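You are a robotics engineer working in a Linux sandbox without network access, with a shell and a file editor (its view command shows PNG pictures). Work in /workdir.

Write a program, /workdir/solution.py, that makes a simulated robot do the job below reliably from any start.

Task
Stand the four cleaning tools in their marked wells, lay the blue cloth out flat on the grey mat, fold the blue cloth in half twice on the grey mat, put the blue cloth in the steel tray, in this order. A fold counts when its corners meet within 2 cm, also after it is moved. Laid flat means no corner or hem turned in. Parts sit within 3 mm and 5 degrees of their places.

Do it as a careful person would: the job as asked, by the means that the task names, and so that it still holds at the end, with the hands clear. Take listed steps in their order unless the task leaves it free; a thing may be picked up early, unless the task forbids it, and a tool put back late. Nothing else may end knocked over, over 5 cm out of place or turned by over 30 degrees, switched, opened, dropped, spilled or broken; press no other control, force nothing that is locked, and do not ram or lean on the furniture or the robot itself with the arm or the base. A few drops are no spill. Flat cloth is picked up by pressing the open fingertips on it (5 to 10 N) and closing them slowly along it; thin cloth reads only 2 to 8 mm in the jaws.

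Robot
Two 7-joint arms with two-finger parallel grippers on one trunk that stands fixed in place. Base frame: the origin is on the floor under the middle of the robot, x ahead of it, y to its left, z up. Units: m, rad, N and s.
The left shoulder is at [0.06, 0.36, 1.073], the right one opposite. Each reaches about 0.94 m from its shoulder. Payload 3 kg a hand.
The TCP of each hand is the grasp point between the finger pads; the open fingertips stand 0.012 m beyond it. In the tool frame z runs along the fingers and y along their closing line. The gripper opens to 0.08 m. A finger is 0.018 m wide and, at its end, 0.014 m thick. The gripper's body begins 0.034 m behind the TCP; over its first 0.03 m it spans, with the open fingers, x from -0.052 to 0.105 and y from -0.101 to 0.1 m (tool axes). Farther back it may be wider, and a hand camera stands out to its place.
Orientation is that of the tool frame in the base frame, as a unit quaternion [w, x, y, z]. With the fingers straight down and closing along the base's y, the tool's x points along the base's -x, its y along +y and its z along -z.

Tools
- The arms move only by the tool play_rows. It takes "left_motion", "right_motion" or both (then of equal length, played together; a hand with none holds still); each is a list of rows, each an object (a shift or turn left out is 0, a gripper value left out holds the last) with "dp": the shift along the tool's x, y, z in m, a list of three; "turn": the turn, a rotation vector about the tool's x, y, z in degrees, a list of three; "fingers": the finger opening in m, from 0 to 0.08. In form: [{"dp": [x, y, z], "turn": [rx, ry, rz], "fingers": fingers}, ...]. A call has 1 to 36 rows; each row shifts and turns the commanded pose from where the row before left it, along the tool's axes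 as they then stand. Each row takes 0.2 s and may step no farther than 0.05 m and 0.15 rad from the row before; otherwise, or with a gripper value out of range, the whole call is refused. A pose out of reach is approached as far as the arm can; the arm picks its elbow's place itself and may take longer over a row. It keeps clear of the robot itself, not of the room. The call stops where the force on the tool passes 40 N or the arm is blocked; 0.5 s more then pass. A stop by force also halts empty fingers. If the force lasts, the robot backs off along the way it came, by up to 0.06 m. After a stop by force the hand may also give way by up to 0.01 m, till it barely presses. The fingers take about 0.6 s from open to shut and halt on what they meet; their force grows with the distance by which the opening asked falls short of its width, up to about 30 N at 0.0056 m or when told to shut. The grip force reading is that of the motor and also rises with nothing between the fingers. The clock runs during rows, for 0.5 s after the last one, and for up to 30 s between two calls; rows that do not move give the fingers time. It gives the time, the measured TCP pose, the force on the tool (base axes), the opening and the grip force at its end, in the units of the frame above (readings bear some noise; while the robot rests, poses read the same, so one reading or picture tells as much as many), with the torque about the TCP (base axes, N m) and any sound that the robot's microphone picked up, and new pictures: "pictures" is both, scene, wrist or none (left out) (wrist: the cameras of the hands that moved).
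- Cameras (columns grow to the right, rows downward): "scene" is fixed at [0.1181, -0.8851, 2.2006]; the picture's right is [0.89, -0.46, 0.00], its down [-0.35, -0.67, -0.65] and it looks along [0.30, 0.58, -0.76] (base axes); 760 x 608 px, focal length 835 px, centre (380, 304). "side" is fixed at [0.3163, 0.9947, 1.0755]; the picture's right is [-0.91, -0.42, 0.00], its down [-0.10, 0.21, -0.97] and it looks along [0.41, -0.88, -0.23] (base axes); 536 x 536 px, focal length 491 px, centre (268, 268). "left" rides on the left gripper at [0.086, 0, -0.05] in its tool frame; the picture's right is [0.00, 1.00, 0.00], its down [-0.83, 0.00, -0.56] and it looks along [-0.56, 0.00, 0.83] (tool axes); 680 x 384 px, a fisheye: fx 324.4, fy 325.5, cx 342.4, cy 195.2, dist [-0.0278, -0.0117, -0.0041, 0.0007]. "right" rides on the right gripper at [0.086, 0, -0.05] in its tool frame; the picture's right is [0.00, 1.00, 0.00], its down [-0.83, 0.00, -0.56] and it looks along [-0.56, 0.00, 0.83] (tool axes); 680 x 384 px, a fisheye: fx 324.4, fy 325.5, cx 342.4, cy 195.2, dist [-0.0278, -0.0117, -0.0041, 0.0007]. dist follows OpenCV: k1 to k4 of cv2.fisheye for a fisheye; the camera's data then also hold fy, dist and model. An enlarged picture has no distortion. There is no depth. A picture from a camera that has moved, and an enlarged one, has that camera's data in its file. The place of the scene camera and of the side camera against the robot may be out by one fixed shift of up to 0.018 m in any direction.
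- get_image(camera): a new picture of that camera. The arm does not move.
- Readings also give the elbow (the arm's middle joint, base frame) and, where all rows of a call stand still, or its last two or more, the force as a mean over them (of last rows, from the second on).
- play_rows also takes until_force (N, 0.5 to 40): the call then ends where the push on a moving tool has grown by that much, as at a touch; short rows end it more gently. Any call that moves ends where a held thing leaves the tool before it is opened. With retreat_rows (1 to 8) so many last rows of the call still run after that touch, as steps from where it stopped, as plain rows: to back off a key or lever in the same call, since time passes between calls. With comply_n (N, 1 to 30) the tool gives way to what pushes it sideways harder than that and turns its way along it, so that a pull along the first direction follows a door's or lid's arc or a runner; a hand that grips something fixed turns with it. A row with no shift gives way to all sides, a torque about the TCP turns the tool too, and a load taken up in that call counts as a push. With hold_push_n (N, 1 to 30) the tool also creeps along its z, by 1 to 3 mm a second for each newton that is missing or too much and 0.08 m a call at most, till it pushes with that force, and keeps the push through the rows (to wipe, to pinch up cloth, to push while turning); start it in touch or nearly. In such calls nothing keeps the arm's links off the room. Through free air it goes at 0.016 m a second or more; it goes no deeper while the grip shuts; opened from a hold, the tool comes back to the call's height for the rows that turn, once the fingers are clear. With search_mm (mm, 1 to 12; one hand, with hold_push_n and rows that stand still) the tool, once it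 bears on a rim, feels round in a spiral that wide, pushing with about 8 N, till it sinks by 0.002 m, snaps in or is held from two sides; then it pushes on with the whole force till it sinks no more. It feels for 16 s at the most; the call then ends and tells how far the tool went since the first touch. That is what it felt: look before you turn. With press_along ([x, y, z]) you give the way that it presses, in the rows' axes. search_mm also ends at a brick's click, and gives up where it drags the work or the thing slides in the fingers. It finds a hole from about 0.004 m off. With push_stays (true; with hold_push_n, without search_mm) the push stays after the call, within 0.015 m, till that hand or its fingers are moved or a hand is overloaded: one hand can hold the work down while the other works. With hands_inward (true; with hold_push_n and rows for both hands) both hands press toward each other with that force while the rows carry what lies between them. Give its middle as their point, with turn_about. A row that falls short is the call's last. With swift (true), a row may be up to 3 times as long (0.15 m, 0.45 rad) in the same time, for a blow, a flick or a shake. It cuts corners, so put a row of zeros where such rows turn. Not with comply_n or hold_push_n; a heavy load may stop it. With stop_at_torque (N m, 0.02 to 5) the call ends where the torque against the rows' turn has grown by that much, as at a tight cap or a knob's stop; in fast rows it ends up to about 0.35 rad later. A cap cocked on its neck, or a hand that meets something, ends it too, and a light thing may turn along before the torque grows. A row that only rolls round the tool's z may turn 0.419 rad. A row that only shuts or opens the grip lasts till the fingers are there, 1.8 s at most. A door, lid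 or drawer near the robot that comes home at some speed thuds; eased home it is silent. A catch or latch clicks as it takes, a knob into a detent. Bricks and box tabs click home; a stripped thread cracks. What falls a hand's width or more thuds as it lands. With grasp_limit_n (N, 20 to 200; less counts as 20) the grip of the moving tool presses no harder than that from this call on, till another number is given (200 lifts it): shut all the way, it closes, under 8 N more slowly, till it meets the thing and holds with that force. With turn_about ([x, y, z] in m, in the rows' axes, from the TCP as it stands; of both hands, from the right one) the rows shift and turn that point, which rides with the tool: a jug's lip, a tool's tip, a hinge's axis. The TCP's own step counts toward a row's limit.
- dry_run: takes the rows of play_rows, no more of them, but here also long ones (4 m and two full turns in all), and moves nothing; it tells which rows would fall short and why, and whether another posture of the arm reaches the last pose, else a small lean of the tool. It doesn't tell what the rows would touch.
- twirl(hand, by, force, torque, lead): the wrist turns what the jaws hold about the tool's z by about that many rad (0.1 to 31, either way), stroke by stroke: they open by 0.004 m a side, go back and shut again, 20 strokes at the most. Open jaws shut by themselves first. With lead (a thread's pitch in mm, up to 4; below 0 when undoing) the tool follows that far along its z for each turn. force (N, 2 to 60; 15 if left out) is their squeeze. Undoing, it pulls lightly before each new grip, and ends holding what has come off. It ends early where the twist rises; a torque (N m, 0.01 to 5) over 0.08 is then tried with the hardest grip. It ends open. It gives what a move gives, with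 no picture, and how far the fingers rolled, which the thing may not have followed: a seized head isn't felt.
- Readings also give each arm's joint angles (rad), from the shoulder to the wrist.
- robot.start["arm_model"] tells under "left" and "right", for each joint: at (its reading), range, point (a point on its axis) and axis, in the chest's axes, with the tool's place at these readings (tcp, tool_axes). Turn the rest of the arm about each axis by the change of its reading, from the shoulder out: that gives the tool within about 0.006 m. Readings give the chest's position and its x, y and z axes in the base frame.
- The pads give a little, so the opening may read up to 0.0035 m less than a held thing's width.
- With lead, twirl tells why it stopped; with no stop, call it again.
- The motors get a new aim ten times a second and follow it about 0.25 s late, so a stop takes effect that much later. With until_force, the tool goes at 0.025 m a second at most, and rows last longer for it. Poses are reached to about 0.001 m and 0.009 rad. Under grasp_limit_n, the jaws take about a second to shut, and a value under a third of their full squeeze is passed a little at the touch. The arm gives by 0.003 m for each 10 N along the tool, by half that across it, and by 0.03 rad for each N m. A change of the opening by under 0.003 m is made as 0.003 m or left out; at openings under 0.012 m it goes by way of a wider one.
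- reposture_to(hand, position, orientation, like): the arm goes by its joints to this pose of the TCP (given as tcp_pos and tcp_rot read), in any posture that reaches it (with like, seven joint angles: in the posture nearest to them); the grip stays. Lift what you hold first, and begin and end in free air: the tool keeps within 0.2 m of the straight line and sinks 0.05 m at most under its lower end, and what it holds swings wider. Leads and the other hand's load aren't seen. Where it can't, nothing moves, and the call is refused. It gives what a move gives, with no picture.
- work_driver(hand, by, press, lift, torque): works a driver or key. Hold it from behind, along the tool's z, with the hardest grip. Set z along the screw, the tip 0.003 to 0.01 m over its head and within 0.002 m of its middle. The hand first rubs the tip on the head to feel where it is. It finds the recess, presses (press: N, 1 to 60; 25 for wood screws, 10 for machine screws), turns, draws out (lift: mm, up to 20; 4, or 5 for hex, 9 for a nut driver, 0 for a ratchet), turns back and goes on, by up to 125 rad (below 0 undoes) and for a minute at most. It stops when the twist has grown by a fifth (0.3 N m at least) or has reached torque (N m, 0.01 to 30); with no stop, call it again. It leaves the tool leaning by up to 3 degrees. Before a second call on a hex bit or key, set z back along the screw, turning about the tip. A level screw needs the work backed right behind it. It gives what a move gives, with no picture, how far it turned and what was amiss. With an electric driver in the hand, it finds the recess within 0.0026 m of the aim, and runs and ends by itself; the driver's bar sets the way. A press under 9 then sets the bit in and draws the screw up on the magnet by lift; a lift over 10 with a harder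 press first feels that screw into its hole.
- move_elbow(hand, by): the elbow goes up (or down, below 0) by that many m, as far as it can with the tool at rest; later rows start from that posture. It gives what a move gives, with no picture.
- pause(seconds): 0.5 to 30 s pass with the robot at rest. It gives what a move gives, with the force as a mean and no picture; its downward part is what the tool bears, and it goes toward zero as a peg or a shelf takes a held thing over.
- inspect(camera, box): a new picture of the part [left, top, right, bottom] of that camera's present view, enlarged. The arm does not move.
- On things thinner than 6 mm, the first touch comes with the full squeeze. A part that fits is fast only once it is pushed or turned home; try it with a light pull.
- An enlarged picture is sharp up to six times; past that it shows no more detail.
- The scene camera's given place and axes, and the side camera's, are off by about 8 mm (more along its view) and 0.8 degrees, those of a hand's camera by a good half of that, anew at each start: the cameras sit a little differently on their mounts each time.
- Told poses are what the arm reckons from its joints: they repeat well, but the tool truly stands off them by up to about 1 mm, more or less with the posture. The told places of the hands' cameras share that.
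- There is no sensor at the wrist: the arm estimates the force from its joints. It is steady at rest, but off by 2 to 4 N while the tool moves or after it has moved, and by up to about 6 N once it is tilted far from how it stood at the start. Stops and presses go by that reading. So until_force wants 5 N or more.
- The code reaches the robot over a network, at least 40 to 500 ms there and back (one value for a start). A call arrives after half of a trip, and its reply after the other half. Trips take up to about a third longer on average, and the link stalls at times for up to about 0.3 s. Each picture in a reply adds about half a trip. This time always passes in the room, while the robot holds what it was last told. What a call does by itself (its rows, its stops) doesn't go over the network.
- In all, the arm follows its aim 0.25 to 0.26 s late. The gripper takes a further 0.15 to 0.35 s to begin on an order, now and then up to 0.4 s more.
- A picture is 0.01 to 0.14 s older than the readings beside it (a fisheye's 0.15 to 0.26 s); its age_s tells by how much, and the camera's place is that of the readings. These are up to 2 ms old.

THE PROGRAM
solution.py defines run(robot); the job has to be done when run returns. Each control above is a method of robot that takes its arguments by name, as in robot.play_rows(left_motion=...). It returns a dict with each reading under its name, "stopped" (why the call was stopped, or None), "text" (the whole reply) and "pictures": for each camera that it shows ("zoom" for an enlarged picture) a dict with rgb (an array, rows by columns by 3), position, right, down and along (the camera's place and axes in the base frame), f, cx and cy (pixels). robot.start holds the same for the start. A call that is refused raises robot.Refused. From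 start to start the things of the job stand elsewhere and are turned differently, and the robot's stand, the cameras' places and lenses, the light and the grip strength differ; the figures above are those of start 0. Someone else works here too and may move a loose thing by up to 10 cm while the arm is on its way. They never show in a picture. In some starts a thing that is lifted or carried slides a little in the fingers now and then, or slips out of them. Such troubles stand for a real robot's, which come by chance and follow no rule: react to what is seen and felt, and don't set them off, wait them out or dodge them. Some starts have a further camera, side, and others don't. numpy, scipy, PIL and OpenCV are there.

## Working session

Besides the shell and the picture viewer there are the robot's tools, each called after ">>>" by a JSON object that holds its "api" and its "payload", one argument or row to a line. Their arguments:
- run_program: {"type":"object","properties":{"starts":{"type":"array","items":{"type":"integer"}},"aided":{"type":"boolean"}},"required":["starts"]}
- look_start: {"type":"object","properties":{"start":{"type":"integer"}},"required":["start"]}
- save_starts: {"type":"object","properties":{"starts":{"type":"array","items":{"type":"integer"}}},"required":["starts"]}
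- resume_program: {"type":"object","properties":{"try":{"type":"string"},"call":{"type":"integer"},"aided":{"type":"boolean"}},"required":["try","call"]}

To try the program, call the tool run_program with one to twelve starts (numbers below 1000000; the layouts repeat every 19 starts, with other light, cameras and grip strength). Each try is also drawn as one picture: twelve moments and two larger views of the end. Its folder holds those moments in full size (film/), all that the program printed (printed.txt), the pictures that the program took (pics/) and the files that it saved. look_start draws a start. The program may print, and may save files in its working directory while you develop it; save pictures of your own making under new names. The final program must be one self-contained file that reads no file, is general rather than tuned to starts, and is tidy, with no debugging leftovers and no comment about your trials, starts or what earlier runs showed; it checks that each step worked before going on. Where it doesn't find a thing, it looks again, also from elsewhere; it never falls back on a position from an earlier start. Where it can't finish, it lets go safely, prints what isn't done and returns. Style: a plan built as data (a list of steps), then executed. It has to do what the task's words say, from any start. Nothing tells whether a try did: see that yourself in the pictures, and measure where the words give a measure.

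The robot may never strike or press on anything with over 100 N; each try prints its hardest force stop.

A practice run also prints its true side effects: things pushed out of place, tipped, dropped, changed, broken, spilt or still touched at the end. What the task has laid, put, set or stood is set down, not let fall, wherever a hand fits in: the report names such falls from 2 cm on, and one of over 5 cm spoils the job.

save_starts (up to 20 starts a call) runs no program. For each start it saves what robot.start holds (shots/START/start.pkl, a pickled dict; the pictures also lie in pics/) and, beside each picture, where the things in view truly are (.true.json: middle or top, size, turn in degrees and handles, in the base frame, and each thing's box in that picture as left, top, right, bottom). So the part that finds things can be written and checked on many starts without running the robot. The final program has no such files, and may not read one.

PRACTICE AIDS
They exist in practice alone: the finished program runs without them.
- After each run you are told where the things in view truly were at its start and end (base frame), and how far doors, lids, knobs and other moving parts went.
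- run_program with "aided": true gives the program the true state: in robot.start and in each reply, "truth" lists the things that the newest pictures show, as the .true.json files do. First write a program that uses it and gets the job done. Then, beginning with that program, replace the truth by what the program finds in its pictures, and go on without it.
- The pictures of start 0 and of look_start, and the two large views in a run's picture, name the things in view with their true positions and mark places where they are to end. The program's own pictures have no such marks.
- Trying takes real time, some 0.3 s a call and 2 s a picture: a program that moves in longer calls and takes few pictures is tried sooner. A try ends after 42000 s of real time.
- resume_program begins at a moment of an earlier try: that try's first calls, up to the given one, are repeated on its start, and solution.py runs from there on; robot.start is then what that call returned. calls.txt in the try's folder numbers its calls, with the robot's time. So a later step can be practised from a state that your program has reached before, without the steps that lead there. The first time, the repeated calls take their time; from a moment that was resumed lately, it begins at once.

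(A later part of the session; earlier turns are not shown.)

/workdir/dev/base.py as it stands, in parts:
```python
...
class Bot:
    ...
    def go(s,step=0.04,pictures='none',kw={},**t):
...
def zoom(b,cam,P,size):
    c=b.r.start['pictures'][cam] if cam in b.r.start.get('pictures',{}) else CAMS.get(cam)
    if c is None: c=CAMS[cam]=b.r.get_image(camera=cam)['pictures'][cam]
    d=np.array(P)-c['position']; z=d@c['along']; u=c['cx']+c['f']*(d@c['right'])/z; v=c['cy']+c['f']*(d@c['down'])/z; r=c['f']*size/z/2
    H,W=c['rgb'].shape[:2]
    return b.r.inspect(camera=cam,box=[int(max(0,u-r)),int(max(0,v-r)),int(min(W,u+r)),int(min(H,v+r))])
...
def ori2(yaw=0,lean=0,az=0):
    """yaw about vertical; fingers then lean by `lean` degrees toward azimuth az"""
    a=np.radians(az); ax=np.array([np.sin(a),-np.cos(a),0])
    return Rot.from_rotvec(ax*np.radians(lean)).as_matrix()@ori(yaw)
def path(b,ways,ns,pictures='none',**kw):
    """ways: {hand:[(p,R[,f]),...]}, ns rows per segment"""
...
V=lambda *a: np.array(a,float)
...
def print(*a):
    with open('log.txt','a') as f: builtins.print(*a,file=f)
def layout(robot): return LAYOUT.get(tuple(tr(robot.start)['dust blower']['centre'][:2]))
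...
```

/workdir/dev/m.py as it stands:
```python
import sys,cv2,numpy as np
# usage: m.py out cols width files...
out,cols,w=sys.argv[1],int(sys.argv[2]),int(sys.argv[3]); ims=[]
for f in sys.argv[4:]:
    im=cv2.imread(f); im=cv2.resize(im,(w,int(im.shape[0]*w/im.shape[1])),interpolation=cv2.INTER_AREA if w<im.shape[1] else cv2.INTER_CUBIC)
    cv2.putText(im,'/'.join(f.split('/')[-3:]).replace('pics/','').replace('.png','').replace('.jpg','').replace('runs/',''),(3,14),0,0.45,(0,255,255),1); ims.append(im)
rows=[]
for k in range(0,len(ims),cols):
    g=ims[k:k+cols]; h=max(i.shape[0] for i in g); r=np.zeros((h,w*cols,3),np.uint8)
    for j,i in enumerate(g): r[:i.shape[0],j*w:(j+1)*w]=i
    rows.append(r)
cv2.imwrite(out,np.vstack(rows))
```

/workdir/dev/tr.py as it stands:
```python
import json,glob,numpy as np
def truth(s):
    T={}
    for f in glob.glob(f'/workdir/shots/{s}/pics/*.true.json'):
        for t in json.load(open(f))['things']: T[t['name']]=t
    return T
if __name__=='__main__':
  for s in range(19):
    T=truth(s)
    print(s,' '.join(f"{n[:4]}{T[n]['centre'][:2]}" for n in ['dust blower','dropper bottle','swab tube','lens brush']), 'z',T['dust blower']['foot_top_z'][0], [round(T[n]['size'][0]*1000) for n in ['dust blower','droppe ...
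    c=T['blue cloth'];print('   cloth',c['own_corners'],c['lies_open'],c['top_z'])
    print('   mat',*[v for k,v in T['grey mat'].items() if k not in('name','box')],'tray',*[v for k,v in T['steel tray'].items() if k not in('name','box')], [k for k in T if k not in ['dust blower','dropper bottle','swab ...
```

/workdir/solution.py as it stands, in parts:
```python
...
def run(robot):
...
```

>>> {"api": "run_program", "payload": {
  "starts": [0,1,2,3,4,5,6,7,8,9,10,11],
  "aided": true
}}

```text
start 0: the program ran to its end; ended at 131 s after 50 calls; force stops 0; side effects: none; picture: runs/010_start0/film.png
truly, at the start (base frame, m): dust blower middle [0.562, 0.526, 0.797], turned 94.0 degrees; dropper bottle middle [0.863, 0.533, 0.785], turned 16.0 degrees; swab tube middle [0.635, 0.5, 0.789], turned -106.0 degrees; lens brush middle [0.76, 0.489, 0.791], turned -67.0 degrees; blue cloth middle [0.635, -0.203, 0.746], its own corners [[0.568, -0.313, 0.741], [0.723, -0.351, 0.741], [0.626, -0.121, 0.749], [0.561, -0.05, 0.741]], 51% lying open; grey mat top [0.718, 0.165, 0.742], turned -90.0 degrees; steel tray top [0.863, -0.16, 0.744], turned -90.0 degrees
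truly, at the end (base frame, m): dust blower middle [0.562, 0.526, 0.797], turned 94.0 degrees; dropper bottle middle [0.863, 0.533, 0.785], turned 16.0 degrees; swab tube middle [0.635, 0.5, 0.789], turned -106.0 degrees; lens brush middle [0.76, 0.489, 0.791], turned -67.0 degrees; blue cloth middle [0.85, -0.153, 0.754], its own corners [[0.839, -0.113, 0.745], [0.795, -0.088, 0.745], [0.777, -0.089, 0.745], [0.775, -0.101, 0.745]], 23% lying open; grey mat top [0.718, 0.165, 0.742], turned -90.0 degrees; steel tray top [0.863, -0.16, 0.744], turned -90.0 degrees; steel tray middle [0.863, -0.16, 0.752], turned -90.0 degrees; thumb nut middle [0.718, 0.698, 0.746], turned 90.0 degrees; thumb nut middle [0.788, 0.698, 0.746], turned 90.0 degrees; thumb nut middle [0.858, 0.698, 0.746], turned 90.0 degrees; cooling plate middle [0.743, 0.797, 0.745], turned -90.0 degrees; glass trap chamber middle [0.933, 0.698, 0.775], turned -90.0 degrees

start 1: the program ran to its end; ended at 145 s after 57 calls; force stops 0; side effects: none; picture: runs/010_start1/film.png
truly, at the start (base frame, m): dust blower middle [0.792, 0.562, 0.797], turned 124.0 degrees; dropper bottle middle [0.695, 0.59, 0.785], turned -121.0 degrees; swab tube middle [0.73, 0.542, 0.789], turned -91.0 degrees; lens brush middle [0.694, 0.522, 0.791], turned -84.0 degrees; blue cloth middle [0.565, -0.153, 0.746], its own corners [[0.492, -0.26, 0.741], [0.644, -0.306, 0.741], [0.561, -0.072, 0.749], [0.501, 0.004, 0.741]], 51% lying open; grey mat top [0.668, 0.215, 0.742], turned -90.0 degrees; steel tray top [0.813, -0.11, 0.744], turned -90.0 degrees; steel tray middle [0.813, -0.11, 0.752], turned -90.0 degrees
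truly, at the end (base frame, m): dust blower middle [0.792, 0.562, 0.797], turned 124.0 degrees; dropper bottle middle [0.695, 0.59, 0.785], turned -121.0 degrees; swab tube middle [0.73, 0.542, 0.789], turned -91.0 degrees; lens brush middle [0.694, 0.522, 0.791], turned -84.0 degrees; blue cloth middle [0.824, -0.062, 0.757], its own corners [[0.795, 0.058, 0.743], [0.84, 0.039, 0.741], [0.782, -0.025, 0.767], [0.855, -0.051, 0.753]], 31% lying open; grey mat top [0.668, 0.215, 0.742], turned -90.0 degrees; steel tray top [0.813, -0.11, 0.744], turned -90.0 degrees; steel tray middle [0.813, -0.11, 0.752], turned -90.0 degrees; thumb nut middle [0.668, 0.748, 0.746], turned 90.0 degrees; thumb nut middle [0.738, 0.748, 0.746], turned 90.0 degrees; thumb nut middle [0.808, 0.748, 0.746], turned 90.0 degrees; cooling plate middle [0.693, 0.847, 0.745], turned -90.0 degrees; glass trap chamber middle [0.883, 0.748, 0.775], turned -90.0 degrees

start 2: the program ran to its end; ended at 138 s after 53 calls; force stops 0; side effects: none; picture: runs/010_start2/film.png
truly, at the start (base frame, m): dust blower middle [0.591, 0.404, 0.797], turned 59.0 degrees; dropper bottle middle [0.826, 0.402, 0.785], turned -64.0 degrees; swab tube middle [0.75, 0.365, 0.789], turned -91.0 degrees; lens brush middle [0.688, 0.413, 0.791], turned -91.0 degrees; blue cloth middle [0.591, -0.299, 0.746], its own corners [[0.503, -0.394, 0.741], [0.647, -0.462, 0.741], [0.598, -0.218, 0.75], [0.55, -0.134, 0.741]], 50% lying open; grey mat top [0.718, 0.065, 0.742], turned -90.0 degrees; steel tray top [0.863, -0.26, 0.744], turned -90.0 degrees
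truly, at the end (base frame, m): dust blower middle [0.591, 0.404, 0.797], turned 59.0 degrees; dropper bottle middle [0.826, 0.402, 0.785], turned -64.0 degrees; swab tube middle [0.75, 0.365, 0.789], turned -91.0 degrees; lens brush middle [0.688, 0.413, 0.791], turned -91.0 degrees; blue cloth middle [0.849, -0.256, 0.75], its own corners [[0.774, -0.198, 0.754], [0.803, -0.175, 0.745], [0.812, -0.174, 0.745], [0.794, -0.195, 0.745]], 28% lying open; grey mat top [0.718, 0.065, 0.742], turned -90.0 degrees; steel tray top [0.863, -0.26, 0.744], turned -90.0 degrees; steel tray middle [0.863, -0.26, 0.752], turned -90.0 degrees; thumb nut middle [0.718, 0.598, 0.746], turned 90.0 degrees; thumb nut middle [0.788, 0.598, 0.746], turned 90.0 degrees; thumb nut middle [0.858, 0.598, 0.746], turned 90.0 degrees; leaflet middle [1.011, 0.232, 0.873], turned -88.0 degrees; cooling plate middle [0.743, 0.698, 0.745], turned -90.0 degrees; glass trap chamber middle [0.933, 0.598, 0.775], turned -90.0 degrees

start 3: the program ran to its end; ended at 128 s after 51 calls; force stops 0; side effects: none; picture: runs/010_start3/film.png
truly, at the start (base frame, m): dust blower middle [0.575, 0.518, 0.797], turned 129.0 degrees; dropper bottle middle [0.842, 0.517, 0.785], turned 152.0 degrees; swab tube middle [0.763, 0.512, 0.789], turned -84.0 degrees; lens brush middle [0.635, 0.493, 0.791], turned -96.0 degrees; blue cloth middle [0.601, -0.191, 0.746], its own corners [[0.514, -0.286, 0.741], [0.659, -0.353, 0.741], [0.609, -0.109, 0.749], [0.559, -0.026, 0.741]], 51% lying open; grey mat top [0.718, 0.165, 0.742], turned -90.0 degrees; steel tray top [0.863, -0.16, 0.744], turned -90.0 degrees; steel tray middle [0.863, -0.16, 0.752], turned -90.0 degrees
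truly, at the end (base frame, m): dust blower middle [0.575, 0.518, 0.797], turned 129.0 degrees; dropper bottle middle [0.842, 0.517, 0.785], turned 152.0 degrees; swab tube middle [0.763, 0.512, 0.789], turned -84.0 degrees; lens brush middle [0.635, 0.493, 0.791], turned -96.0 degrees; blue cloth middle [0.85, -0.166, 0.752], its own corners [[0.888, -0.081, 0.745], [0.877, -0.112, 0.745], [0.909, -0.091, 0.745], [0.884, -0.085, 0.753]], 27% lying open; grey mat top [0.718, 0.165, 0.742], turned -90.0 degrees; steel tray top [0.863, -0.16, 0.744], turned -90.0 degrees; steel tray middle [0.863, -0.16, 0.752], turned -90.0 degrees; thumb nut middle [0.718, 0.698, 0.746], turned 90.0 degrees; thumb nut middle [0.788, 0.698, 0.746], turned 90.0 degrees; thumb nut middle [0.858, 0.698, 0.746], turned 90.0 degrees; cooling plate middle [0.743, 0.797, 0.745], turned -90.0 degrees; glass trap chamber middle [0.933, 0.698, 0.775], turned -90.0 degrees

start 4: the program ran to its end; ended at 121 s after 51 calls; force stops 0; side effects: none; picture: runs/010_start4/film.png
truly, at the start (base frame, m): dust blower middle [0.569, 0.405, 0.797], turned 84.0 degrees; dropper bottle middle [0.563, 0.329, 0.785], turned 33.0 degrees; swab tube middle [0.782, 0.365, 0.789], turned -86.0 degrees; lens brush middle [0.655, 0.413, 0.791], turned -71.0 degrees; blue cloth middle [0.621, -0.301, 0.746], its own corners [[0.561, -0.415, 0.741], [0.718, -0.443, 0.741], [0.607, -0.22, 0.749], [0.539, -0.152, 0.741]], 51% lying open; grey mat top [0.718, 0.065, 0.742], turned -90.0 degrees; steel tray top [0.863, -0.26, 0.744], turned -90.0 degrees; thumb nut middle [0.718, 0.598, 0.746], turned 90.0 degrees; thumb nut middle [0.788, 0.598, 0.746], turned 90.0 degrees
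truly, at the end (base frame, m): dust blower middle [0.569, 0.405, 0.797], turned 84.0 degrees; dropper bottle middle [0.563, 0.329, 0.785], turned 33.0 degrees; swab tube middle [0.782, 0.365, 0.789], turned -86.0 degrees; lens brush middle [0.655, 0.413, 0.791], turned -71.0 degrees; blue cloth middle [0.847, -0.208, 0.756], its own corners [[0.791, -0.183, 0.745], [0.884, -0.154, 0.741], [0.755, -0.113, 0.743], [0.794, -0.188, 0.746]], 32% lying open; grey mat top [0.718, 0.065, 0.742], turned -90.0 degrees; steel tray top [0.863, -0.26, 0.744], turned -90.0 degrees; steel tray middle [0.863, -0.26, 0.752], turned -90.0 degrees; thumb nut middle [0.718, 0.598, 0.746], turned 90.0 degrees; thumb nut middle [0.788, 0.598, 0.746], turned 90.0 degrees; thumb nut middle [0.858, 0.598, 0.746], turned 90.0 degrees; leaflet middle [1.024, 0.209, 0.873], turned -90.0 degrees; glass trap chamber middle [0.933, 0.598, 0.775], turned -90.0 degrees

start 5: the program ran to its end; ended at 128 s after 51 calls; force stops 0; side effects: none; picture: runs/010_start5/film.png
truly, at the start (base frame, m): dust blower middle [0.397, 0.436, 0.797], turned -87.0 degrees; dropper bottle middle [0.774, 0.473, 0.785], turned 68.0 degrees; swab tube middle [0.562, 0.49, 0.789], turned -58.0 degrees; lens brush middle [0.464, 0.42, 0.791], turned -97.0 degrees; blue cloth middle [0.434, -0.216, 0.746], its own corners [[0.363, -0.328, 0.741], [0.521, -0.365, 0.741], [0.426, -0.135, 0.749], [0.362, -0.062, 0.741]], 51% lying open; grey mat top [0.568, 0.115, 0.742], turned -90.0 degrees; steel tray top [0.713, -0.21, 0.744], turned -90.0 degrees; steel tray middle [0.713, -0.21, 0.752], turned -90.0 degrees
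truly, at the end (base frame, m): dust blower middle [0.397, 0.436, 0.797], turned -87.0 degrees; dropper bottle middle [0.774, 0.473, 0.785], turned 68.0 degrees; swab tube middle [0.562, 0.49, 0.789], turned -58.0 degrees; lens brush middle [0.464, 0.42, 0.791], turned -97.0 degrees; blue cloth middle [0.693, -0.169, 0.752], its own corners [[0.629, -0.104, 0.748], [0.784, -0.14, 0.745], [0.772, -0.138, 0.749], [0.638, -0.062, 0.751]], 35% lying open; grey mat top [0.568, 0.115, 0.742], turned -90.0 degrees; steel tray top [0.713, -0.21, 0.744], turned -90.0 degrees; steel tray middle [0.713, -0.21, 0.752], turned -90.0 degrees; thumb nut middle [0.568, 0.648, 0.746], turned 90.0 degrees; thumb nut middle [0.638, 0.648, 0.746], turned 90.0 degrees; thumb nut middle [0.708, 0.648, 0.746], turned 90.0 degrees; cooling plate middle [0.593, 0.747, 0.745], turned -90.0 degrees; glass trap chamber middle [0.783, 0.648, 0.775], turned -90.0 degrees

start 6: the program ran to its end; ended at 145 s after 50 calls; force stops 0; side effects: none; picture: runs/010_start6/film.png
truly, at the start (base frame, m): dust blower middle [0.578, 0.46, 0.797], turned 70.0 degrees; dropper bottle middle [0.649, 0.495, 0.785], turned -121.0 degrees; swab tube middle [0.854, 0.47, 0.789], turned -86.0 degrees; lens brush middle [0.752, 0.453, 0.791], turned -117.0 degrees; blue cloth middle [0.628, -0.226, 0.746], its own corners [[0.56, -0.337, 0.741], [0.715, -0.374, 0.741], [0.619, -0.145, 0.749], [0.555, -0.073, 0.741]], 52% lying open; grey mat top [0.768, 0.115, 0.742], turned -90.0 degrees; steel tray top [0.913, -0.21, 0.744], turned -90.0 degrees; steel tray middle [0.913, -0.21, 0.752], turned -90.0 degrees
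truly, at the end (base frame, m): dust blower middle [0.578, 0.46, 0.797], turned 70.0 degrees; dropper bottle middle [0.649, 0.495, 0.785], turned -121.0 degrees; swab tube middle [0.854, 0.47, 0.789], turned -86.0 degrees; lens brush middle [0.752, 0.453, 0.791], turned -117.0 degrees; blue cloth middle [0.85, -0.205, 0.755], its own corners [[0.813, -0.145, 0.749], [0.799, -0.139, 0.765], [0.781, -0.14, 0.761], [0.792, -0.148, 0.767]], 24% lying open; grey mat top [0.768, 0.115, 0.742], turned -90.0 degrees; steel tray top [0.913, -0.21, 0.744], turned -90.0 degrees; steel tray middle [0.913, -0.21, 0.752], turned -90.0 degrees; thumb nut middle [0.768, 0.648, 0.746], turned 90.0 degrees; thumb nut middle [0.838, 0.648, 0.746], turned 90.0 degrees; thumb nut middle [0.908, 0.648, 0.746], turned 90.0 degrees; cooling plate middle [0.793, 0.747, 0.745], turned -90.0 degrees; glass trap chamber middle [0.983, 0.648, 0.775], turned -90.0 degrees

start 7: the program ran to its end; ended at 119 s after 51 calls; force stops 0; side effects: none; picture: runs/010_start7/film.png
truly, at the start (base frame, m): dust blower middle [0.524, 0.376, 0.797], turned -86.0 degrees; dropper bottle middle [0.614, 0.437, 0.785], turned 36.0 degrees; swab tube middle [0.744, 0.397, 0.789], turned -72.0 degrees; lens brush middle [0.681, 0.405, 0.791], turned -58.0 degrees; blue cloth middle [0.537, -0.288, 0.746], its own corners [[0.483, -0.405, 0.741], [0.641, -0.425, 0.741], [0.52, -0.208, 0.749], [0.447, -0.144, 0.741]], 51% lying open; grey mat top [0.618, 0.065, 0.742], turned -90.0 degrees; steel tray top [0.763, -0.26, 0.744], turned -90.0 degrees; steel tray middle [0.763, -0.26, 0.752], turned -90.0 degrees
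truly, at the end (base frame, m): dust blower middle [0.524, 0.376, 0.797], turned -86.0 degrees; dropper bottle middle [0.614, 0.437, 0.785], turned 36.0 degrees; swab tube middle [0.744, 0.397, 0.789], turned -72.0 degrees; lens brush middle [0.681, 0.405, 0.791], turned -58.0 degrees; blue cloth middle [0.769, -0.214, 0.757], its own corners [[0.694, -0.178, 0.746], [0.811, -0.107, 0.741], [0.827, -0.109, 0.747], [0.697, -0.184, 0.747]], 33% lying open; grey mat top [0.618, 0.065, 0.742], turned -90.0 degrees; steel tray top [0.763, -0.26, 0.744], turned -90.0 degrees; steel tray middle [0.763, -0.26, 0.752], turned -90.0 degrees; thumb nut middle [0.618, 0.598, 0.746], turned 90.0 degrees; thumb nut middle [0.688, 0.598, 0.746], turned 90.0 degrees; thumb nut middle [0.758, 0.598, 0.746], turned 90.0 degrees; cooling plate middle [0.643, 0.698, 0.745], turned -90.0 degrees; glass trap chamber middle [0.833, 0.598, 0.775], turned -90.0 degrees; leaflet middle [0.941, 0.214, 0.873], turned -82.0 degrees

start 8: the program ran to its end; ended at 128 s after 51 calls; force stops 0; side effects: none; picture: runs/010_start8/film.png
truly, at the start (base frame, m): dust blower middle [0.487, 0.431, 0.797], turned 128.0 degrees; dropper bottle middle [0.734, 0.407, 0.785], turned 43.0 degrees; swab tube middle [0.601, 0.435, 0.789], turned -103.0 degrees; lens brush middle [0.631, 0.381, 0.791], turned -92.0 degrees; blue cloth middle [0.497, -0.282, 0.746], its own corners [[0.449, -0.404, 0.741], [0.609, -0.413, 0.741], [0.475, -0.204, 0.749], [0.398, -0.144, 0.741]], 51% lying open; grey mat top [0.618, 0.065, 0.742], turned -90.0 degrees; steel tray top [0.763, -0.26, 0.744], turned -90.0 degrees; thumb nut middle [0.618, 0.598, 0.746], turned 90.0 degrees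; steel tray middle [0.763, -0.26, 0.752], turned -90.0 degrees; thumb nut middle [0.688, 0.598, 0.746], turned 90.0 degrees; thumb nut middle [0.758, 0.598, 0.746], turned 90.0 degrees
truly, at the end (base frame, m): dust blower middle [0.487, 0.431, 0.797], turned 128.0 degrees; dropper bottle middle [0.734, 0.407, 0.785], turned 43.0 degrees; swab tube middle [0.601, 0.435, 0.789], turned -103.0 degrees; lens brush middle [0.631, 0.381, 0.791], turned -92.0 degrees; blue cloth middle [0.761, -0.28, 0.753], its own corners [[0.808, -0.205, 0.75], [0.771, -0.229, 0.745], [0.834, -0.218, 0.746], [0.826, -0.217, 0.748]], 26% lying open; grey mat top [0.618, 0.065, 0.742], turned -90.0 degrees; steel tray top [0.763, -0.26, 0.744], turned -90.0 degrees; steel tray middle [0.763, -0.26, 0.752], turned -90.0 degrees; thumb nut middle [0.618, 0.598, 0.746], turned 90.0 degrees; thumb nut middle [0.688, 0.598, 0.746], turned 90.0 degrees; thumb nut middle [0.758, 0.598, 0.746], turned 90.0 degrees; cooling plate middle [0.643, 0.698, 0.745], turned -90.0 degrees; glass trap chamber middle [0.833, 0.598, 0.775], turned -90.0 degrees

start 9: the program ran to its end; ended at 132 s after 51 calls; force stops 0; side effects: none; picture: runs/010_start9/film.png
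truly, at the start (base frame, m): dust blower middle [0.561, 0.563, 0.797], turned -99.0 degrees; dropper bottle middle [0.784, 0.497, 0.785], turned -113.0 degrees; swab tube middle [0.84, 0.432, 0.789], turned -56.0 degrees; lens brush middle [0.601, 0.491, 0.791], turned -64.0 degrees; blue cloth middle [0.548, -0.184, 0.746], its own corners [[0.459, -0.277, 0.741], [0.601, -0.348, 0.741], [0.558, -0.103, 0.749], [0.511, -0.019, 0.741]], 51% lying open; grey mat top [0.668, 0.165, 0.742], turned -90.0 degrees; steel tray top [0.813, -0.16, 0.744], turned -90.0 degrees; steel tray middle [0.813, -0.16, 0.752], turned -90.0 degrees; thumb nut middle [0.668, 0.698, 0.746], turned 90.0 degrees
truly, at the end (base frame, m): dust blower middle [0.561, 0.563, 0.797], turned -99.0 degrees; dropper bottle middle [0.784, 0.497, 0.785], turned -113.0 degrees; swab tube middle [0.84, 0.432, 0.789], turned -56.0 degrees; lens brush middle [0.601, 0.491, 0.791], turned -64.0 degrees; blue cloth middle [0.8, -0.155, 0.749], its own corners [[0.757, -0.094, 0.745], [0.764, -0.093, 0.745], [0.762, -0.074, 0.745], [0.739, -0.083, 0.745]], 29% lying open; grey mat top [0.668, 0.165, 0.742], turned -90.0 degrees; steel tray top [0.813, -0.16, 0.744], turned -90.0 degrees; steel tray middle [0.813, -0.16, 0.752], turned -90.0 degrees; thumb nut middle [0.668, 0.698, 0.746], turned 90.0 degrees; thumb nut middle [0.738, 0.698, 0.746], turned 90.0 degrees; thumb nut middle [0.808, 0.698, 0.746], turned 90.0 degrees; cooling plate middle [0.693, 0.797, 0.745], turned -90.0 degrees; glass trap chamber middle [0.883, 0.698, 0.775], turned -90.0 degrees

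start 10: the program ran to its end; ended at 114 s after 51 calls; force stops 0; side effects: none; picture: runs/010_start10/film.png
truly, at the start (base frame, m): dust blower middle [0.597, 0.4, 0.797], turned 75.0 degrees; dropper bottle middle [0.857, 0.387, 0.785], turned -101.0 degrees; swab tube middle [0.799, 0.416, 0.789], turned -81.0 degrees; lens brush middle [0.753, 0.367, 0.791], turned -70.0 degrees; blue cloth middle [0.597, -0.276, 0.746], its own corners [[0.547, -0.396, 0.741], [0.706, -0.41, 0.741], [0.577, -0.198, 0.75], [0.503, -0.135, 0.741]], 51% lying open; grey mat top [0.718, 0.065, 0.742], turned -90.0 degrees; steel tray top [0.863, -0.26, 0.744], turned -90.0 degrees; thumb nut middle [0.718, 0.598, 0.746], turned 90.0 degrees
truly, at the end (base frame, m): dust blower middle [0.597, 0.4, 0.797], turned 75.0 degrees; dropper bottle middle [0.857, 0.387, 0.785], turned -101.0 degrees; swab tube middle [0.799, 0.416, 0.789], turned -81.0 degrees; lens brush middle [0.753, 0.367, 0.791], turned -70.0 degrees; blue cloth middle [0.837, -0.223, 0.755], its own corners [[0.759, -0.152, 0.741], [0.918, -0.21, 0.745], [0.928, -0.187, 0.761], [0.758, -0.138, 0.793]], 31% lying open; grey mat top [0.718, 0.065, 0.742], turned -90.0 degrees; steel tray top [0.863, -0.26, 0.744], turned -90.0 degrees; steel tray middle [0.863, -0.26, 0.752], turned -90.0 degrees; thumb nut middle [0.718, 0.598, 0.746], turned 90.0 degrees; thumb nut middle [0.788, 0.598, 0.746], turned 90.0 degrees; thumb nut middle [0.858, 0.598, 0.746], turned 90.0 degrees; cooling plate middle [0.743, 0.698, 0.745], turned -90.0 degrees; glass trap chamber middle [0.933, 0.598, 0.775], turned -90.0 degrees

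start 11: the program ran to its end; ended at 123 s after 50 calls; force stops 0; side effects: none; picture: runs/010_start11/film.png
truly, at the start (base frame, m): dust blower middle [0.499, 0.408, 0.797], turned 115.0 degrees; dropper bottle middle [0.567, 0.418, 0.785], turned 75.0 degrees; swab tube middle [0.844, 0.401, 0.789], turned -60.0 degrees; lens brush middle [0.719, 0.486, 0.791], turned -106.0 degrees; blue cloth middle [0.551, -0.213, 0.746], its own corners [[0.476, -0.318, 0.741], [0.627, -0.367, 0.741], [0.552, -0.127, 0.746], [0.489, -0.054, 0.743]], 51% lying open; grey mat top [0.668, 0.115, 0.742], turned -90.0 degrees; steel tray top [0.813, -0.21, 0.744], turned -90.0 degrees; steel tray middle [0.813, -0.21, 0.752], turned -90.0 degrees; thumb nut middle [0.668, 0.648, 0.746], turned 90.0 degrees; thumb nut middle [0.738, 0.648, 0.746], turned 90.0 degrees
truly, at the end (base frame, m): dust blower middle [0.499, 0.408, 0.797], turned 115.0 degrees; dropper bottle middle [0.567, 0.418, 0.785], turned 75.0 degrees; swab tube middle [0.844, 0.401, 0.789], turned -60.0 degrees; lens brush middle [0.719, 0.486, 0.791], turned -106.0 degrees; blue cloth middle [0.806, -0.206, 0.749], its own corners [[0.76, -0.119, 0.745], [0.723, -0.139, 0.745], [0.768, -0.123, 0.751], [0.763, -0.164, 0.75]], 30% lying open; grey mat top [0.668, 0.115, 0.742], turned -90.0 degrees; steel tray top [0.813, -0.21, 0.744], turned -90.0 degrees; steel tray middle [0.813, -0.21, 0.752], turned -90.0 degrees; thumb nut middle [0.668, 0.648, 0.746], turned 90.0 degrees; thumb nut middle [0.738, 0.648, 0.746], turned 90.0 degrees; thumb nut middle [0.808, 0.648, 0.746], turned 90.0 degrees; cooling plate middle [0.693, 0.748, 0.745], turned -90.0 degrees; glass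 trap chamber middle [0.883, 0.648, 0.775], turned -90.0 degrees; leaflet middle [0.985, 0.222, 0.873], turned -93.0 degrees
```

```bash
cd /workdir; cat > dev/sumr.py <<'EOF'
import sys,glob,re
for d in sorted(glob.glob(f'/workdir/runs/{sys.argv[1]}_start*'),key=lambda s:int(s.split('start')[-1])):
    out=[d.split('start')[-1]+':']
    for l in open(d+'/log.txt'):
        if l.startswith('var'): out.append(l.strip()[4:].replace(' ',''))
        if l.startswith('PINCH'): out.append('P'+l.split()[1]+'/'+','.join(str(round(float(x)*1e4)) for x in re.findall(r"': ([0-9.]+)",l)))
        if l.startswith('GAPS'):
            m=re.match(r"GAPS (\S+) 01 \((\d+), (\d+)\) 32 \((\d+), (\d+)\) max (\d+) (\d+).*open (\S+) top (\S+)",l); g=m.groups()
            out.append(f"| {g[0]} {g[2]},{g[4]}"+(f" max {g[5]}/{g[6]}" if g[0]!='FOLD1' else '')+f" t{g[8][2:]} |")
        if 'STOP' in l: out.append('!')
        if 'out of reach' in l: out.append('R')
    print(' '.join(out))
EOF
python dev/sumr.py 010; python - <<'EOF'
import glob,subprocess
fs=[]
for s in range(12): fs+=sorted(glob.glob(f'/workdir/runs/010_start{s}/pics/*zoom.png'))
subprocess.run(['python','/workdir/dev/m.py','/tmp/a.png','10','200']+fs)
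EOF
```

```text
0: (0.04,0.016,1,0.04,0.069,'free') P0/20,78 P0/20,20 | FOLD1 11,2 t755 | P0/20 | FOLD2 72,7 max 74/74 t77 | P0/78 | TRAY 51,12 max 66/66 t772 |
1: (0.04,0.016,-1,0.04,0.069,'free') P0/87,21 P0/23,83 ! | FOLD1 234,55 t774 | P0/21 | FOLD2 195,45 max 194/195 t772 | P0/0 P1/64 | TRAY 49,79 max 124/125 t778 |
2: (0.04,0.02,1,0.05,0.069,'push') P0/19,20 P0/20,20 | FOLD1 6,2 t755 | ! P0/27 | FOLD2 54,12 max 53/54 t763 | P0/49 | TRAY 38,28 max 45/46 t769 |
3: (0.04,0.02,-1,0.05,0.069,'free') P0/20,92 P0/20,20 | FOLD1 6,5 t758 | P0/23 | FOLD2 26,24 max 51/51 t778 | P0/23 | TRAY 33,27 max 38/38 t779 |
4: (0.04,0.012,1,0.04,0.055,'push') P0/68,77 P0/22,68 | FOLD1 7,2 t754 | P0/20 | FOLD2 135,107 max 236/236 t785 | P0/35 | TRAY 97,85 max 135/135 t784 |
5: (0.04,0.012,-1,0.04,0.055,'free') P0/23,20 P0/23,20 | FOLD1 7,8 t761 | P0/20 | FOLD2 136,127 max 163/163 t789 | P0/53 | TRAY 159,154 max 166/166 t78 |
6: (0.036,0.016,1,0.036,0.069,'free') P0/68,85 P0/20,20 | FOLD1 9,3 t755 | P0/20 | FOLD2 46,10 max 45/46 t77 | P0/71 | TRAY 22,15 max 32/35 t782 |
7: (0.04,0.016,1,0.04,0.069,'push') P0/21,90 P0/21,21 | FOLD1 4,2 t756 | P0/18 | FOLD2 132,141 max 141/141 t785 | P0/18 | TRAY 137,150 max 150/150 t781 |
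8: (0.036,0.02,-1,0.044,0.069,'push') P0/24,21 P0/21,21 | FOLD1 6,5 t761 | P0/30 | FOLD2 51,3 max 65/65 t777 | P0/81 | TRAY 44,8 max 64/64 t778 |
9: (0.046,0.016,1,0.06,0.069,'free') P0/80,24 P0/21,59 | FOLD1 2,52 t759 | P0/24 | FOLD2 2,50 max 50/50 t766 | P0/84 | TRAY 7,25 max 27/27 t764 |
10: (0.046,0.02,-1,0.04,0.08,'push') P0/20,16 P0/24,24 | FOLD1 2,4 t757 | P0/16 | FOLD2 96,127 max 126/127 t788 | P0/16 | TRAY 169,180 max 177/182 t793 |
11: (0.04,0.028,1,0.05,0.055,'free') P0/76,56 P0/20,20 | FOLD1 48,38 t765 | P0/76 | FOLD2 26,49 max 82/82 t778 | P0/53 | TRAY 42,41 max 48/48 t769 |
```

View /tmp/a.png

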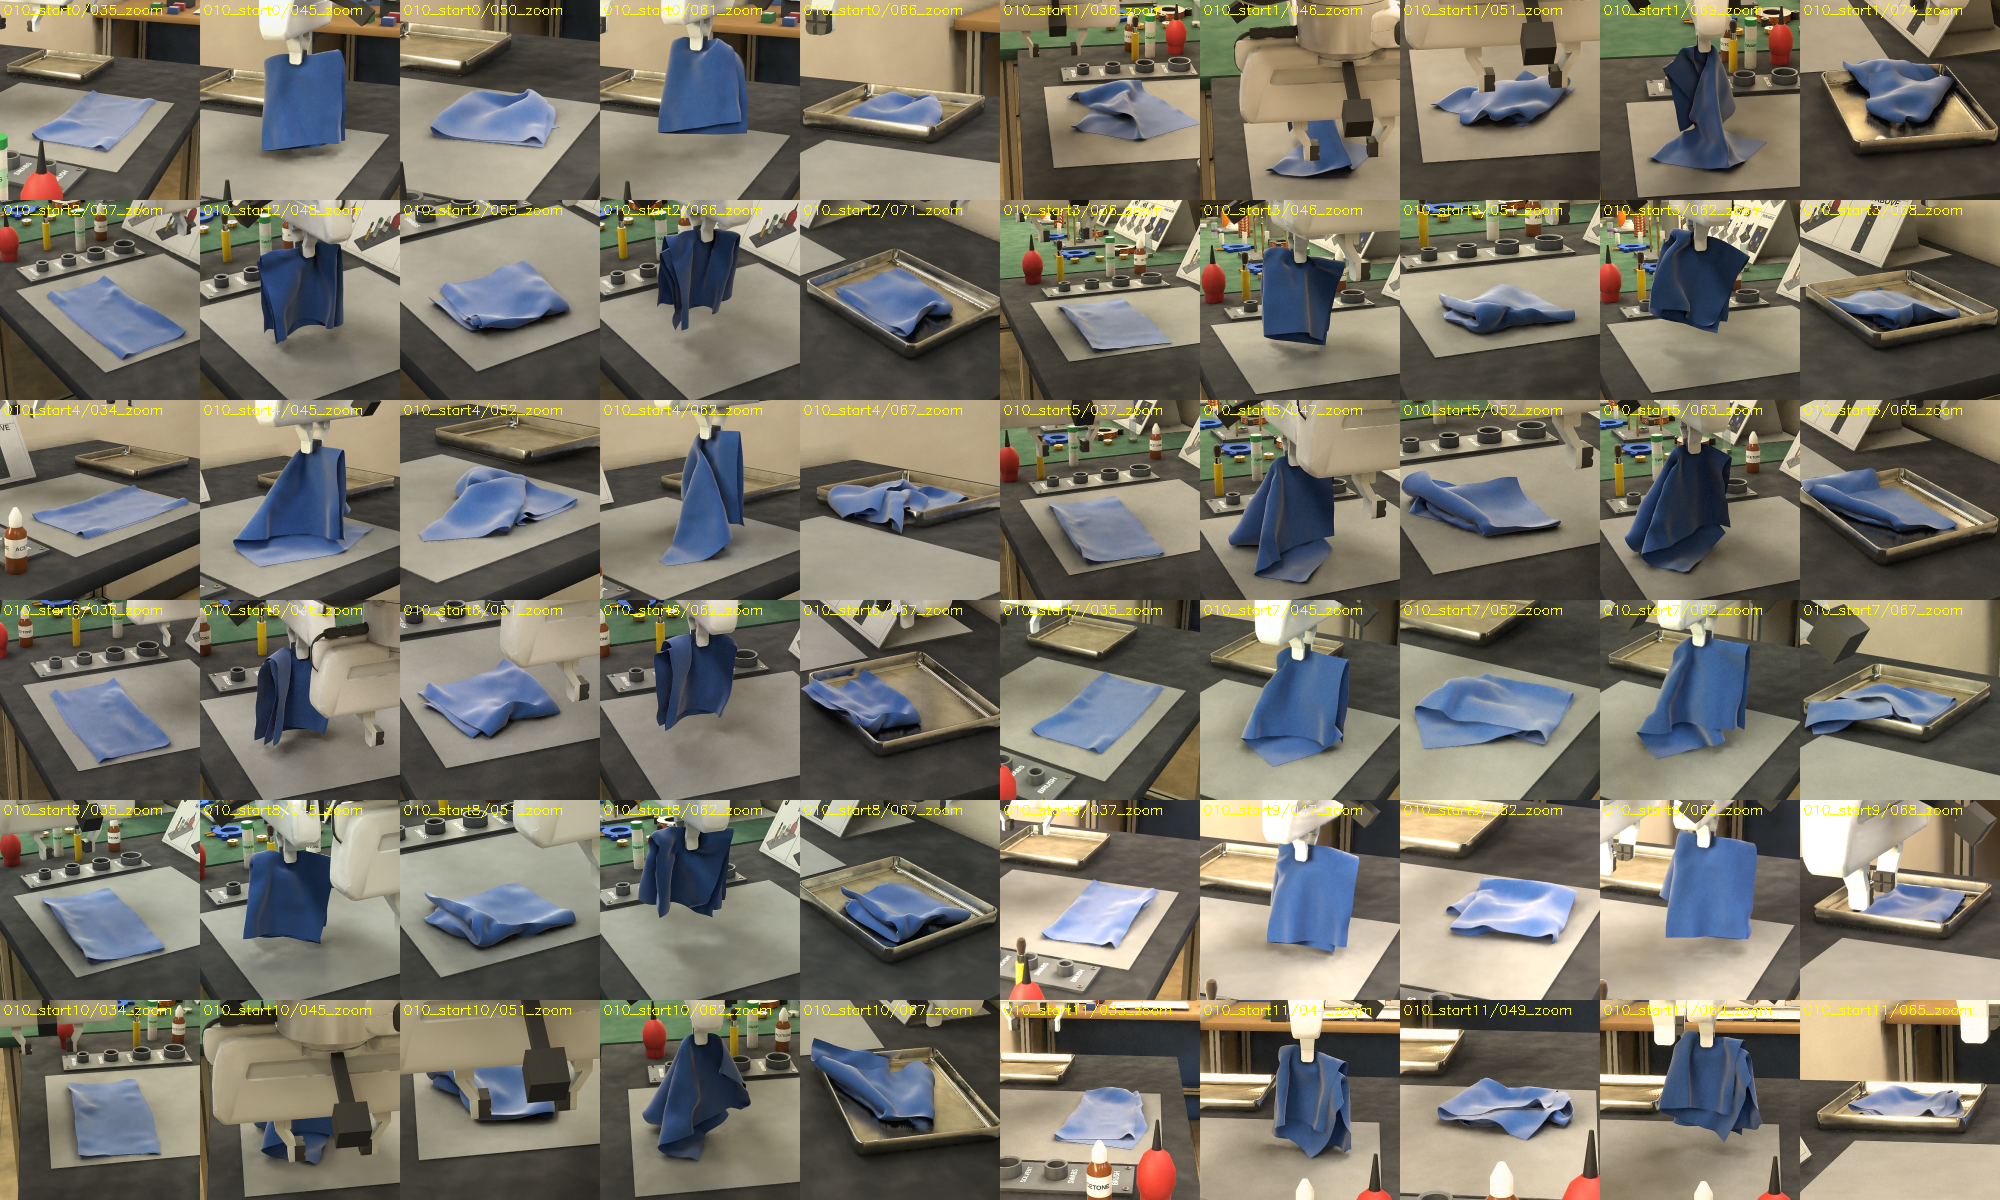

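```bash
cd /workdir; python - <<'EOF'
import sys; sys.path.insert(0,'dev')
from tr import truth
for s in range(19):
    T=truth(s); m=T['grey mat']; print(s,(m.get('top') or m['centre'])[:2],end='; ')
EOF
cat dev/base.py dev/base2.py > solution.py; cat >> solution.py <<'EOF'
def run(robot):
    b=Bot(robot); L=layout(robot)
    c={0:(0.72,0.09),3:(0.52,0.10),1:(0.62,0.19),9:(0.66,0.0)}[L]
    for d2 in (15,30,45,60,90,120,135):
      for ln,ll in ((12,4),(18,10)) if d2<90 else ((8,8),):
        u=V(np.cos(np.radians(d2)),np.sin(np.radians(d2)),0); C=V(*c,0.80)
        Rr=ori2(d2,ln,d2); Rl=ori2(d2-180,ll,d2+180)
        b.go(right=(C-0.12*u-0.05*Y+0.05*Z,Rr,0.04),left=(C+0.06*u+0.12*Y+0.05*Z,Rl,0.04))
        res='ok'
        for g in (0.14,0.125,0.115,0.105,0.095,0.085):
            r=b.go(right=(C-g/2*u,Rr),left=(C+g/2*u,Rl))
            bad=[l for l in r['text'].split('\n') if 'leant' in l or 'out of reach' in l or 'stopped' in l]
            if any('meet' in l or 'leant' in l or 'stopped' in l for l in bad): res=f'gap {g}: '+' / '.join(x[:10]+'..'+x[-75:] for x in bad)[:130]; break
            if bad: res='stretched '+bad[0][:5]
        print(c,d2,ln,ll,res)
        b.go(right=(C-0.12*u-0.05*Y+0.05*Z,Rr),left=(C+0.06*u+0.12*Y+0.05*Z,Rl))
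EOF
```

```text
0 [0.718, 0.165]; 1 [0.668, 0.215]; 2 [0.718, 0.065]; 3 [0.718, 0.165]; 4 [0.718, 0.065]; 5 [0.568, 0.115]; 6 [0.768, 0.115]; 7 [0.618, 0.065]; 8 [0.618, 0.065]; 9 [0.668, 0.165]; 10 [0.718, 0.065]; 11 [0.668, 0.115]; 12 [0.568, 0.115]; 13 [0.718, 0.065]; 14 [0.618, 0.165]; 15 [0.668, 0.115]; 16 [0.668, 0.065]; 17 [0.668, 0.115]; 18 [0.568, 0.065]; 
```

>>> {"api": "run_program", "payload": {
  "starts": [0,3,1,9],
  "aided": true
}}

```text
start 0: the program ran to its end; ended at 99 s after 78 calls; force stops 0; side effects: none; picture: runs/011_start0/film.png
truly, at the start (base frame, m): dust blower middle [0.562, 0.526, 0.797], turned 94.0 degrees; dropper bottle middle [0.863, 0.533, 0.785], turned 16.0 degrees; swab tube middle [0.635, 0.5, 0.789], turned -106.0 degrees; lens brush middle [0.76, 0.489, 0.791], turned -67.0 degrees; blue cloth middle [0.635, -0.203, 0.746], its own corners [[0.568, -0.313, 0.741], [0.723, -0.351, 0.741], [0.626, -0.121, 0.749], [0.561, -0.05, 0.741]], 51% lying open; grey mat top [0.718, 0.165, 0.742], turned -90.0 degrees; steel tray top [0.863, -0.16, 0.744], turned -90.0 degrees
truly, at the end (base frame, m): dust blower middle [0.562, 0.526, 0.797], turned 94.0 degrees; dropper bottle middle [0.863, 0.533, 0.785], turned 16.0 degrees; swab tube middle [0.635, 0.5, 0.789], turned -106.0 degrees; lens brush middle [0.76, 0.489, 0.791], turned -67.0 degrees; blue cloth middle [0.635, -0.203, 0.746], its own corners [[0.568, -0.313, 0.741], [0.723, -0.351, 0.741], [0.626, -0.121, 0.749], [0.561, -0.05, 0.741]], 51% lying open; grey mat top [0.718, 0.165, 0.742], turned -90.0 degrees; steel tray top [0.863, -0.16, 0.744], turned -90.0 degrees; steel tray middle [0.863, -0.16, 0.752], turned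 -90.0 degrees; leaflet middle [1.055, 0.297, 0.873], turned -89.0 degrees

start 3: the program ran to its end; ended at 106 s after 88 calls; force stops 0; side effects: none; picture: runs/011_start3/film.png
truly, at the start (base frame, m): dust blower middle [0.575, 0.518, 0.797], turned 129.0 degrees; dropper bottle middle [0.842, 0.517, 0.785], turned 152.0 degrees; swab tube middle [0.763, 0.512, 0.789], turned -84.0 degrees; lens brush middle [0.635, 0.493, 0.791], turned -96.0 degrees; blue cloth middle [0.601, -0.191, 0.746], its own corners [[0.514, -0.286, 0.741], [0.659, -0.353, 0.741], [0.609, -0.109, 0.749], [0.559, -0.026, 0.741]], 51% lying open; grey mat top [0.718, 0.165, 0.742], turned -90.0 degrees; steel tray top [0.863, -0.16, 0.744], turned -90.0 degrees; steel tray middle [0.863, -0.16, 0.752], turned -90.0 degrees
truly, at the end (base frame, m): dust blower middle [0.575, 0.518, 0.797], turned 129.0 degrees; dropper bottle middle [0.842, 0.517, 0.785], turned 152.0 degrees; swab tube middle [0.763, 0.512, 0.789], turned -84.0 degrees; lens brush middle [0.635, 0.493, 0.791], turned -96.0 degrees; blue cloth middle [0.601, -0.191, 0.746], its own corners [[0.514, -0.286, 0.741], [0.659, -0.353, 0.741], [0.609, -0.109, 0.749], [0.559, -0.026, 0.741]], 51% lying open; grey mat top [0.718, 0.165, 0.742], turned -90.0 degrees; steel tray top [0.863, -0.16, 0.744], turned -90.0 degrees; steel tray middle [0.863, -0.16, 0.752], turned -90.0 degrees

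start 1: the program ran to its end; ended at 103 s after 84 calls; force stops 0; side effects: none; picture: runs/011_start1/film.png
truly, at the start (base frame, m): dust blower middle [0.792, 0.562, 0.797], turned 124.0 degrees; dropper bottle middle [0.695, 0.59, 0.785], turned -121.0 degrees; swab tube middle [0.73, 0.542, 0.789], turned -91.0 degrees; lens brush middle [0.694, 0.522, 0.791], turned -84.0 degrees; blue cloth middle [0.565, -0.153, 0.746], its own corners [[0.492, -0.26, 0.741], [0.644, -0.306, 0.741], [0.561, -0.072, 0.749], [0.501, 0.004, 0.741]], 51% lying open; grey mat top [0.668, 0.215, 0.742], turned -90.0 degrees; steel tray top [0.813, -0.11, 0.744], turned -90.0 degrees; steel tray middle [0.813, -0.11, 0.752], turned -90.0 degrees
truly, at the end (base frame, m): dust blower middle [0.792, 0.562, 0.797], turned 124.0 degrees; dropper bottle middle [0.695, 0.59, 0.785], turned -121.0 degrees; swab tube middle [0.73, 0.542, 0.789], turned -91.0 degrees; lens brush middle [0.694, 0.522, 0.791], turned -84.0 degrees; blue cloth middle [0.565, -0.153, 0.746], its own corners [[0.492, -0.26, 0.741], [0.644, -0.306, 0.741], [0.561, -0.072, 0.749], [0.501, 0.004, 0.741]], 51% lying open; grey mat top [0.668, 0.215, 0.742], turned -90.0 degrees; steel tray top [0.813, -0.11, 0.744], turned -90.0 degrees; steel tray middle [0.813, -0.11, 0.752], turned -90.0 degrees; leaflet middle [0.982, 0.278, 0.873], turned -82.0 degrees; thumb nut middle [0.668, 0.748, 0.746], turned 90.0 degrees; thumb nut middle [0.738, 0.748, 0.746], turned 90.0 degrees

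start 9: the program ran to its end; ended at 107 s after 84 calls; force stops 0; side effects: none; picture: runs/011_start9/film.png
truly, at the start (base frame, m): dust blower middle [0.561, 0.563, 0.797], turned -99.0 degrees; dropper bottle middle [0.784, 0.497, 0.785], turned -113.0 degrees; swab tube middle [0.84, 0.432, 0.789], turned -56.0 degrees; lens brush middle [0.601, 0.491, 0.791], turned -64.0 degrees; blue cloth middle [0.548, -0.184, 0.746], its own corners [[0.459, -0.277, 0.741], [0.601, -0.348, 0.741], [0.558, -0.103, 0.749], [0.511, -0.019, 0.741]], 51% lying open; grey mat top [0.668, 0.165, 0.742], turned -90.0 degrees; steel tray top [0.813, -0.16, 0.744], turned -90.0 degrees; steel tray middle [0.813, -0.16, 0.752], turned -90.0 degrees; thumb nut middle [0.668, 0.698, 0.746], turned 90.0 degrees
truly, at the end (base frame, m): dust blower middle [0.561, 0.563, 0.797], turned -99.0 degrees; dropper bottle middle [0.784, 0.497, 0.785], turned -113.0 degrees; swab tube middle [0.84, 0.432, 0.789], turned -56.0 degrees; lens brush middle [0.601, 0.491, 0.791], turned -64.0 degrees; blue cloth middle [0.548, -0.184, 0.746], its own corners [[0.459, -0.277, 0.741], [0.601, -0.348, 0.741], [0.558, -0.103, 0.749], [0.511, -0.019, 0.741]], 51% lying open; grey mat top [0.668, 0.165, 0.742], turned -90.0 degrees; steel tray top [0.813, -0.16, 0.744], turned -90.0 degrees; steel tray middle [0.813, -0.16, 0.752], turned -90.0 degrees; leaflet middle [1.007, 0.308, 0.873], turned -94.0 degrees
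```

```bash
cd /workdir; cat runs/011_start*/log.txt | grep -v "^stopped" | sed -e 's/the arm would //g' -e 's/short by//g' | cut -c1-150
```

```text
(0.72, 0.09) 15 12 4 gap 0.14: stopped in..locked (arm near the other arm); the commanded pose is now the measured one
(0.72, 0.09) 15 18 10 gap 0.105: right hand..w 1 (row 1: meet the other arm;  0.005 m and 0.0 rad)
(0.72, 0.09) 30 12 4 gap 0.115: stopped in..locked (arm near the other arm); the commanded pose is now the measured one
(0.72, 0.09) 30 18 10 ok
(0.72, 0.09) 45 12 4 ok
(0.72, 0.09) 45 18 10 ok
(0.72, 0.09) 60 12 4 ok
(0.72, 0.09) 60 18 10 ok
(0.72, 0.09) 90 8 8 ok
(0.72, 0.09) 120 8 8 ok
(0.72, 0.09) 135 8 8 stretched right
(0.62, 0.19) 15 12 4 gap 0.125: stopped in..locked (arm near the other arm); the commanded pose is now the measured one
(0.62, 0.19) 15 18 10 gap 0.085: stopped in..locked (arm near the other arm); the commanded pose is now the measured one
(0.62, 0.19) 30 12 4 gap 0.085: stopped in..locked (arm near the other arm); the commanded pose is now the measured one
(0.62, 0.19) 30 18 10 ok
(0.62, 0.19) 45 12 4 ok
(0.62, 0.19) 45 18 10 ok
(0.62, 0.19) 60 12 4 ok
(0.62, 0.19) 60 18 10 ok
(0.62, 0.19) 90 8 8 ok
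(0.62, 0.19) 120 8 8 ok
(0.62, 0.19) 135 8 8 ok
(0.52, 0.1) 15 12 4 ok
(0.52, 0.1) 15 18 10 ok
(0.52, 0.1) 30 12 4 ok
(0.52, 0.1) 30 18 10 ok
(0.52, 0.1) 45 12 4 ok
(0.52, 0.1) 45 18 10 ok
(0.52, 0.1) 60 12 4 ok
(0.52, 0.1) 60 18 10 ok
(0.52, 0.1) 90 8 8 ok
(0.52, 0.1) 120 8 8 ok
(0.52, 0.1) 135 8 8 ok
(0.66, 0.0) 15 12 4 gap 0.125: stopped in..locked (arm near the other arm); the commanded pose is now the measured one
(0.66, 0.0) 15 18 10 gap 0.085: stopped in..locked (arm near the other arm); the commanded pose is now the measured one
(0.66, 0.0) 30 12 4 ok
(0.66, 0.0) 30 18 10 ok
(0.66, 0.0) 45 12 4 ok
(0.66, 0.0) 45 18 10 ok
(0.66, 0.0) 60 12 4 ok
(0.66, 0.0) 60 18 10 ok
(0.66, 0.0) 90 8 8 ok
(0.66, 0.0) 120 8 8 ok
(0.66, 0.0) 135 8 8 gap 0.085: left hand ..1 (row 1: meet the other arm;  0.005 m and 0.017 rad)
```

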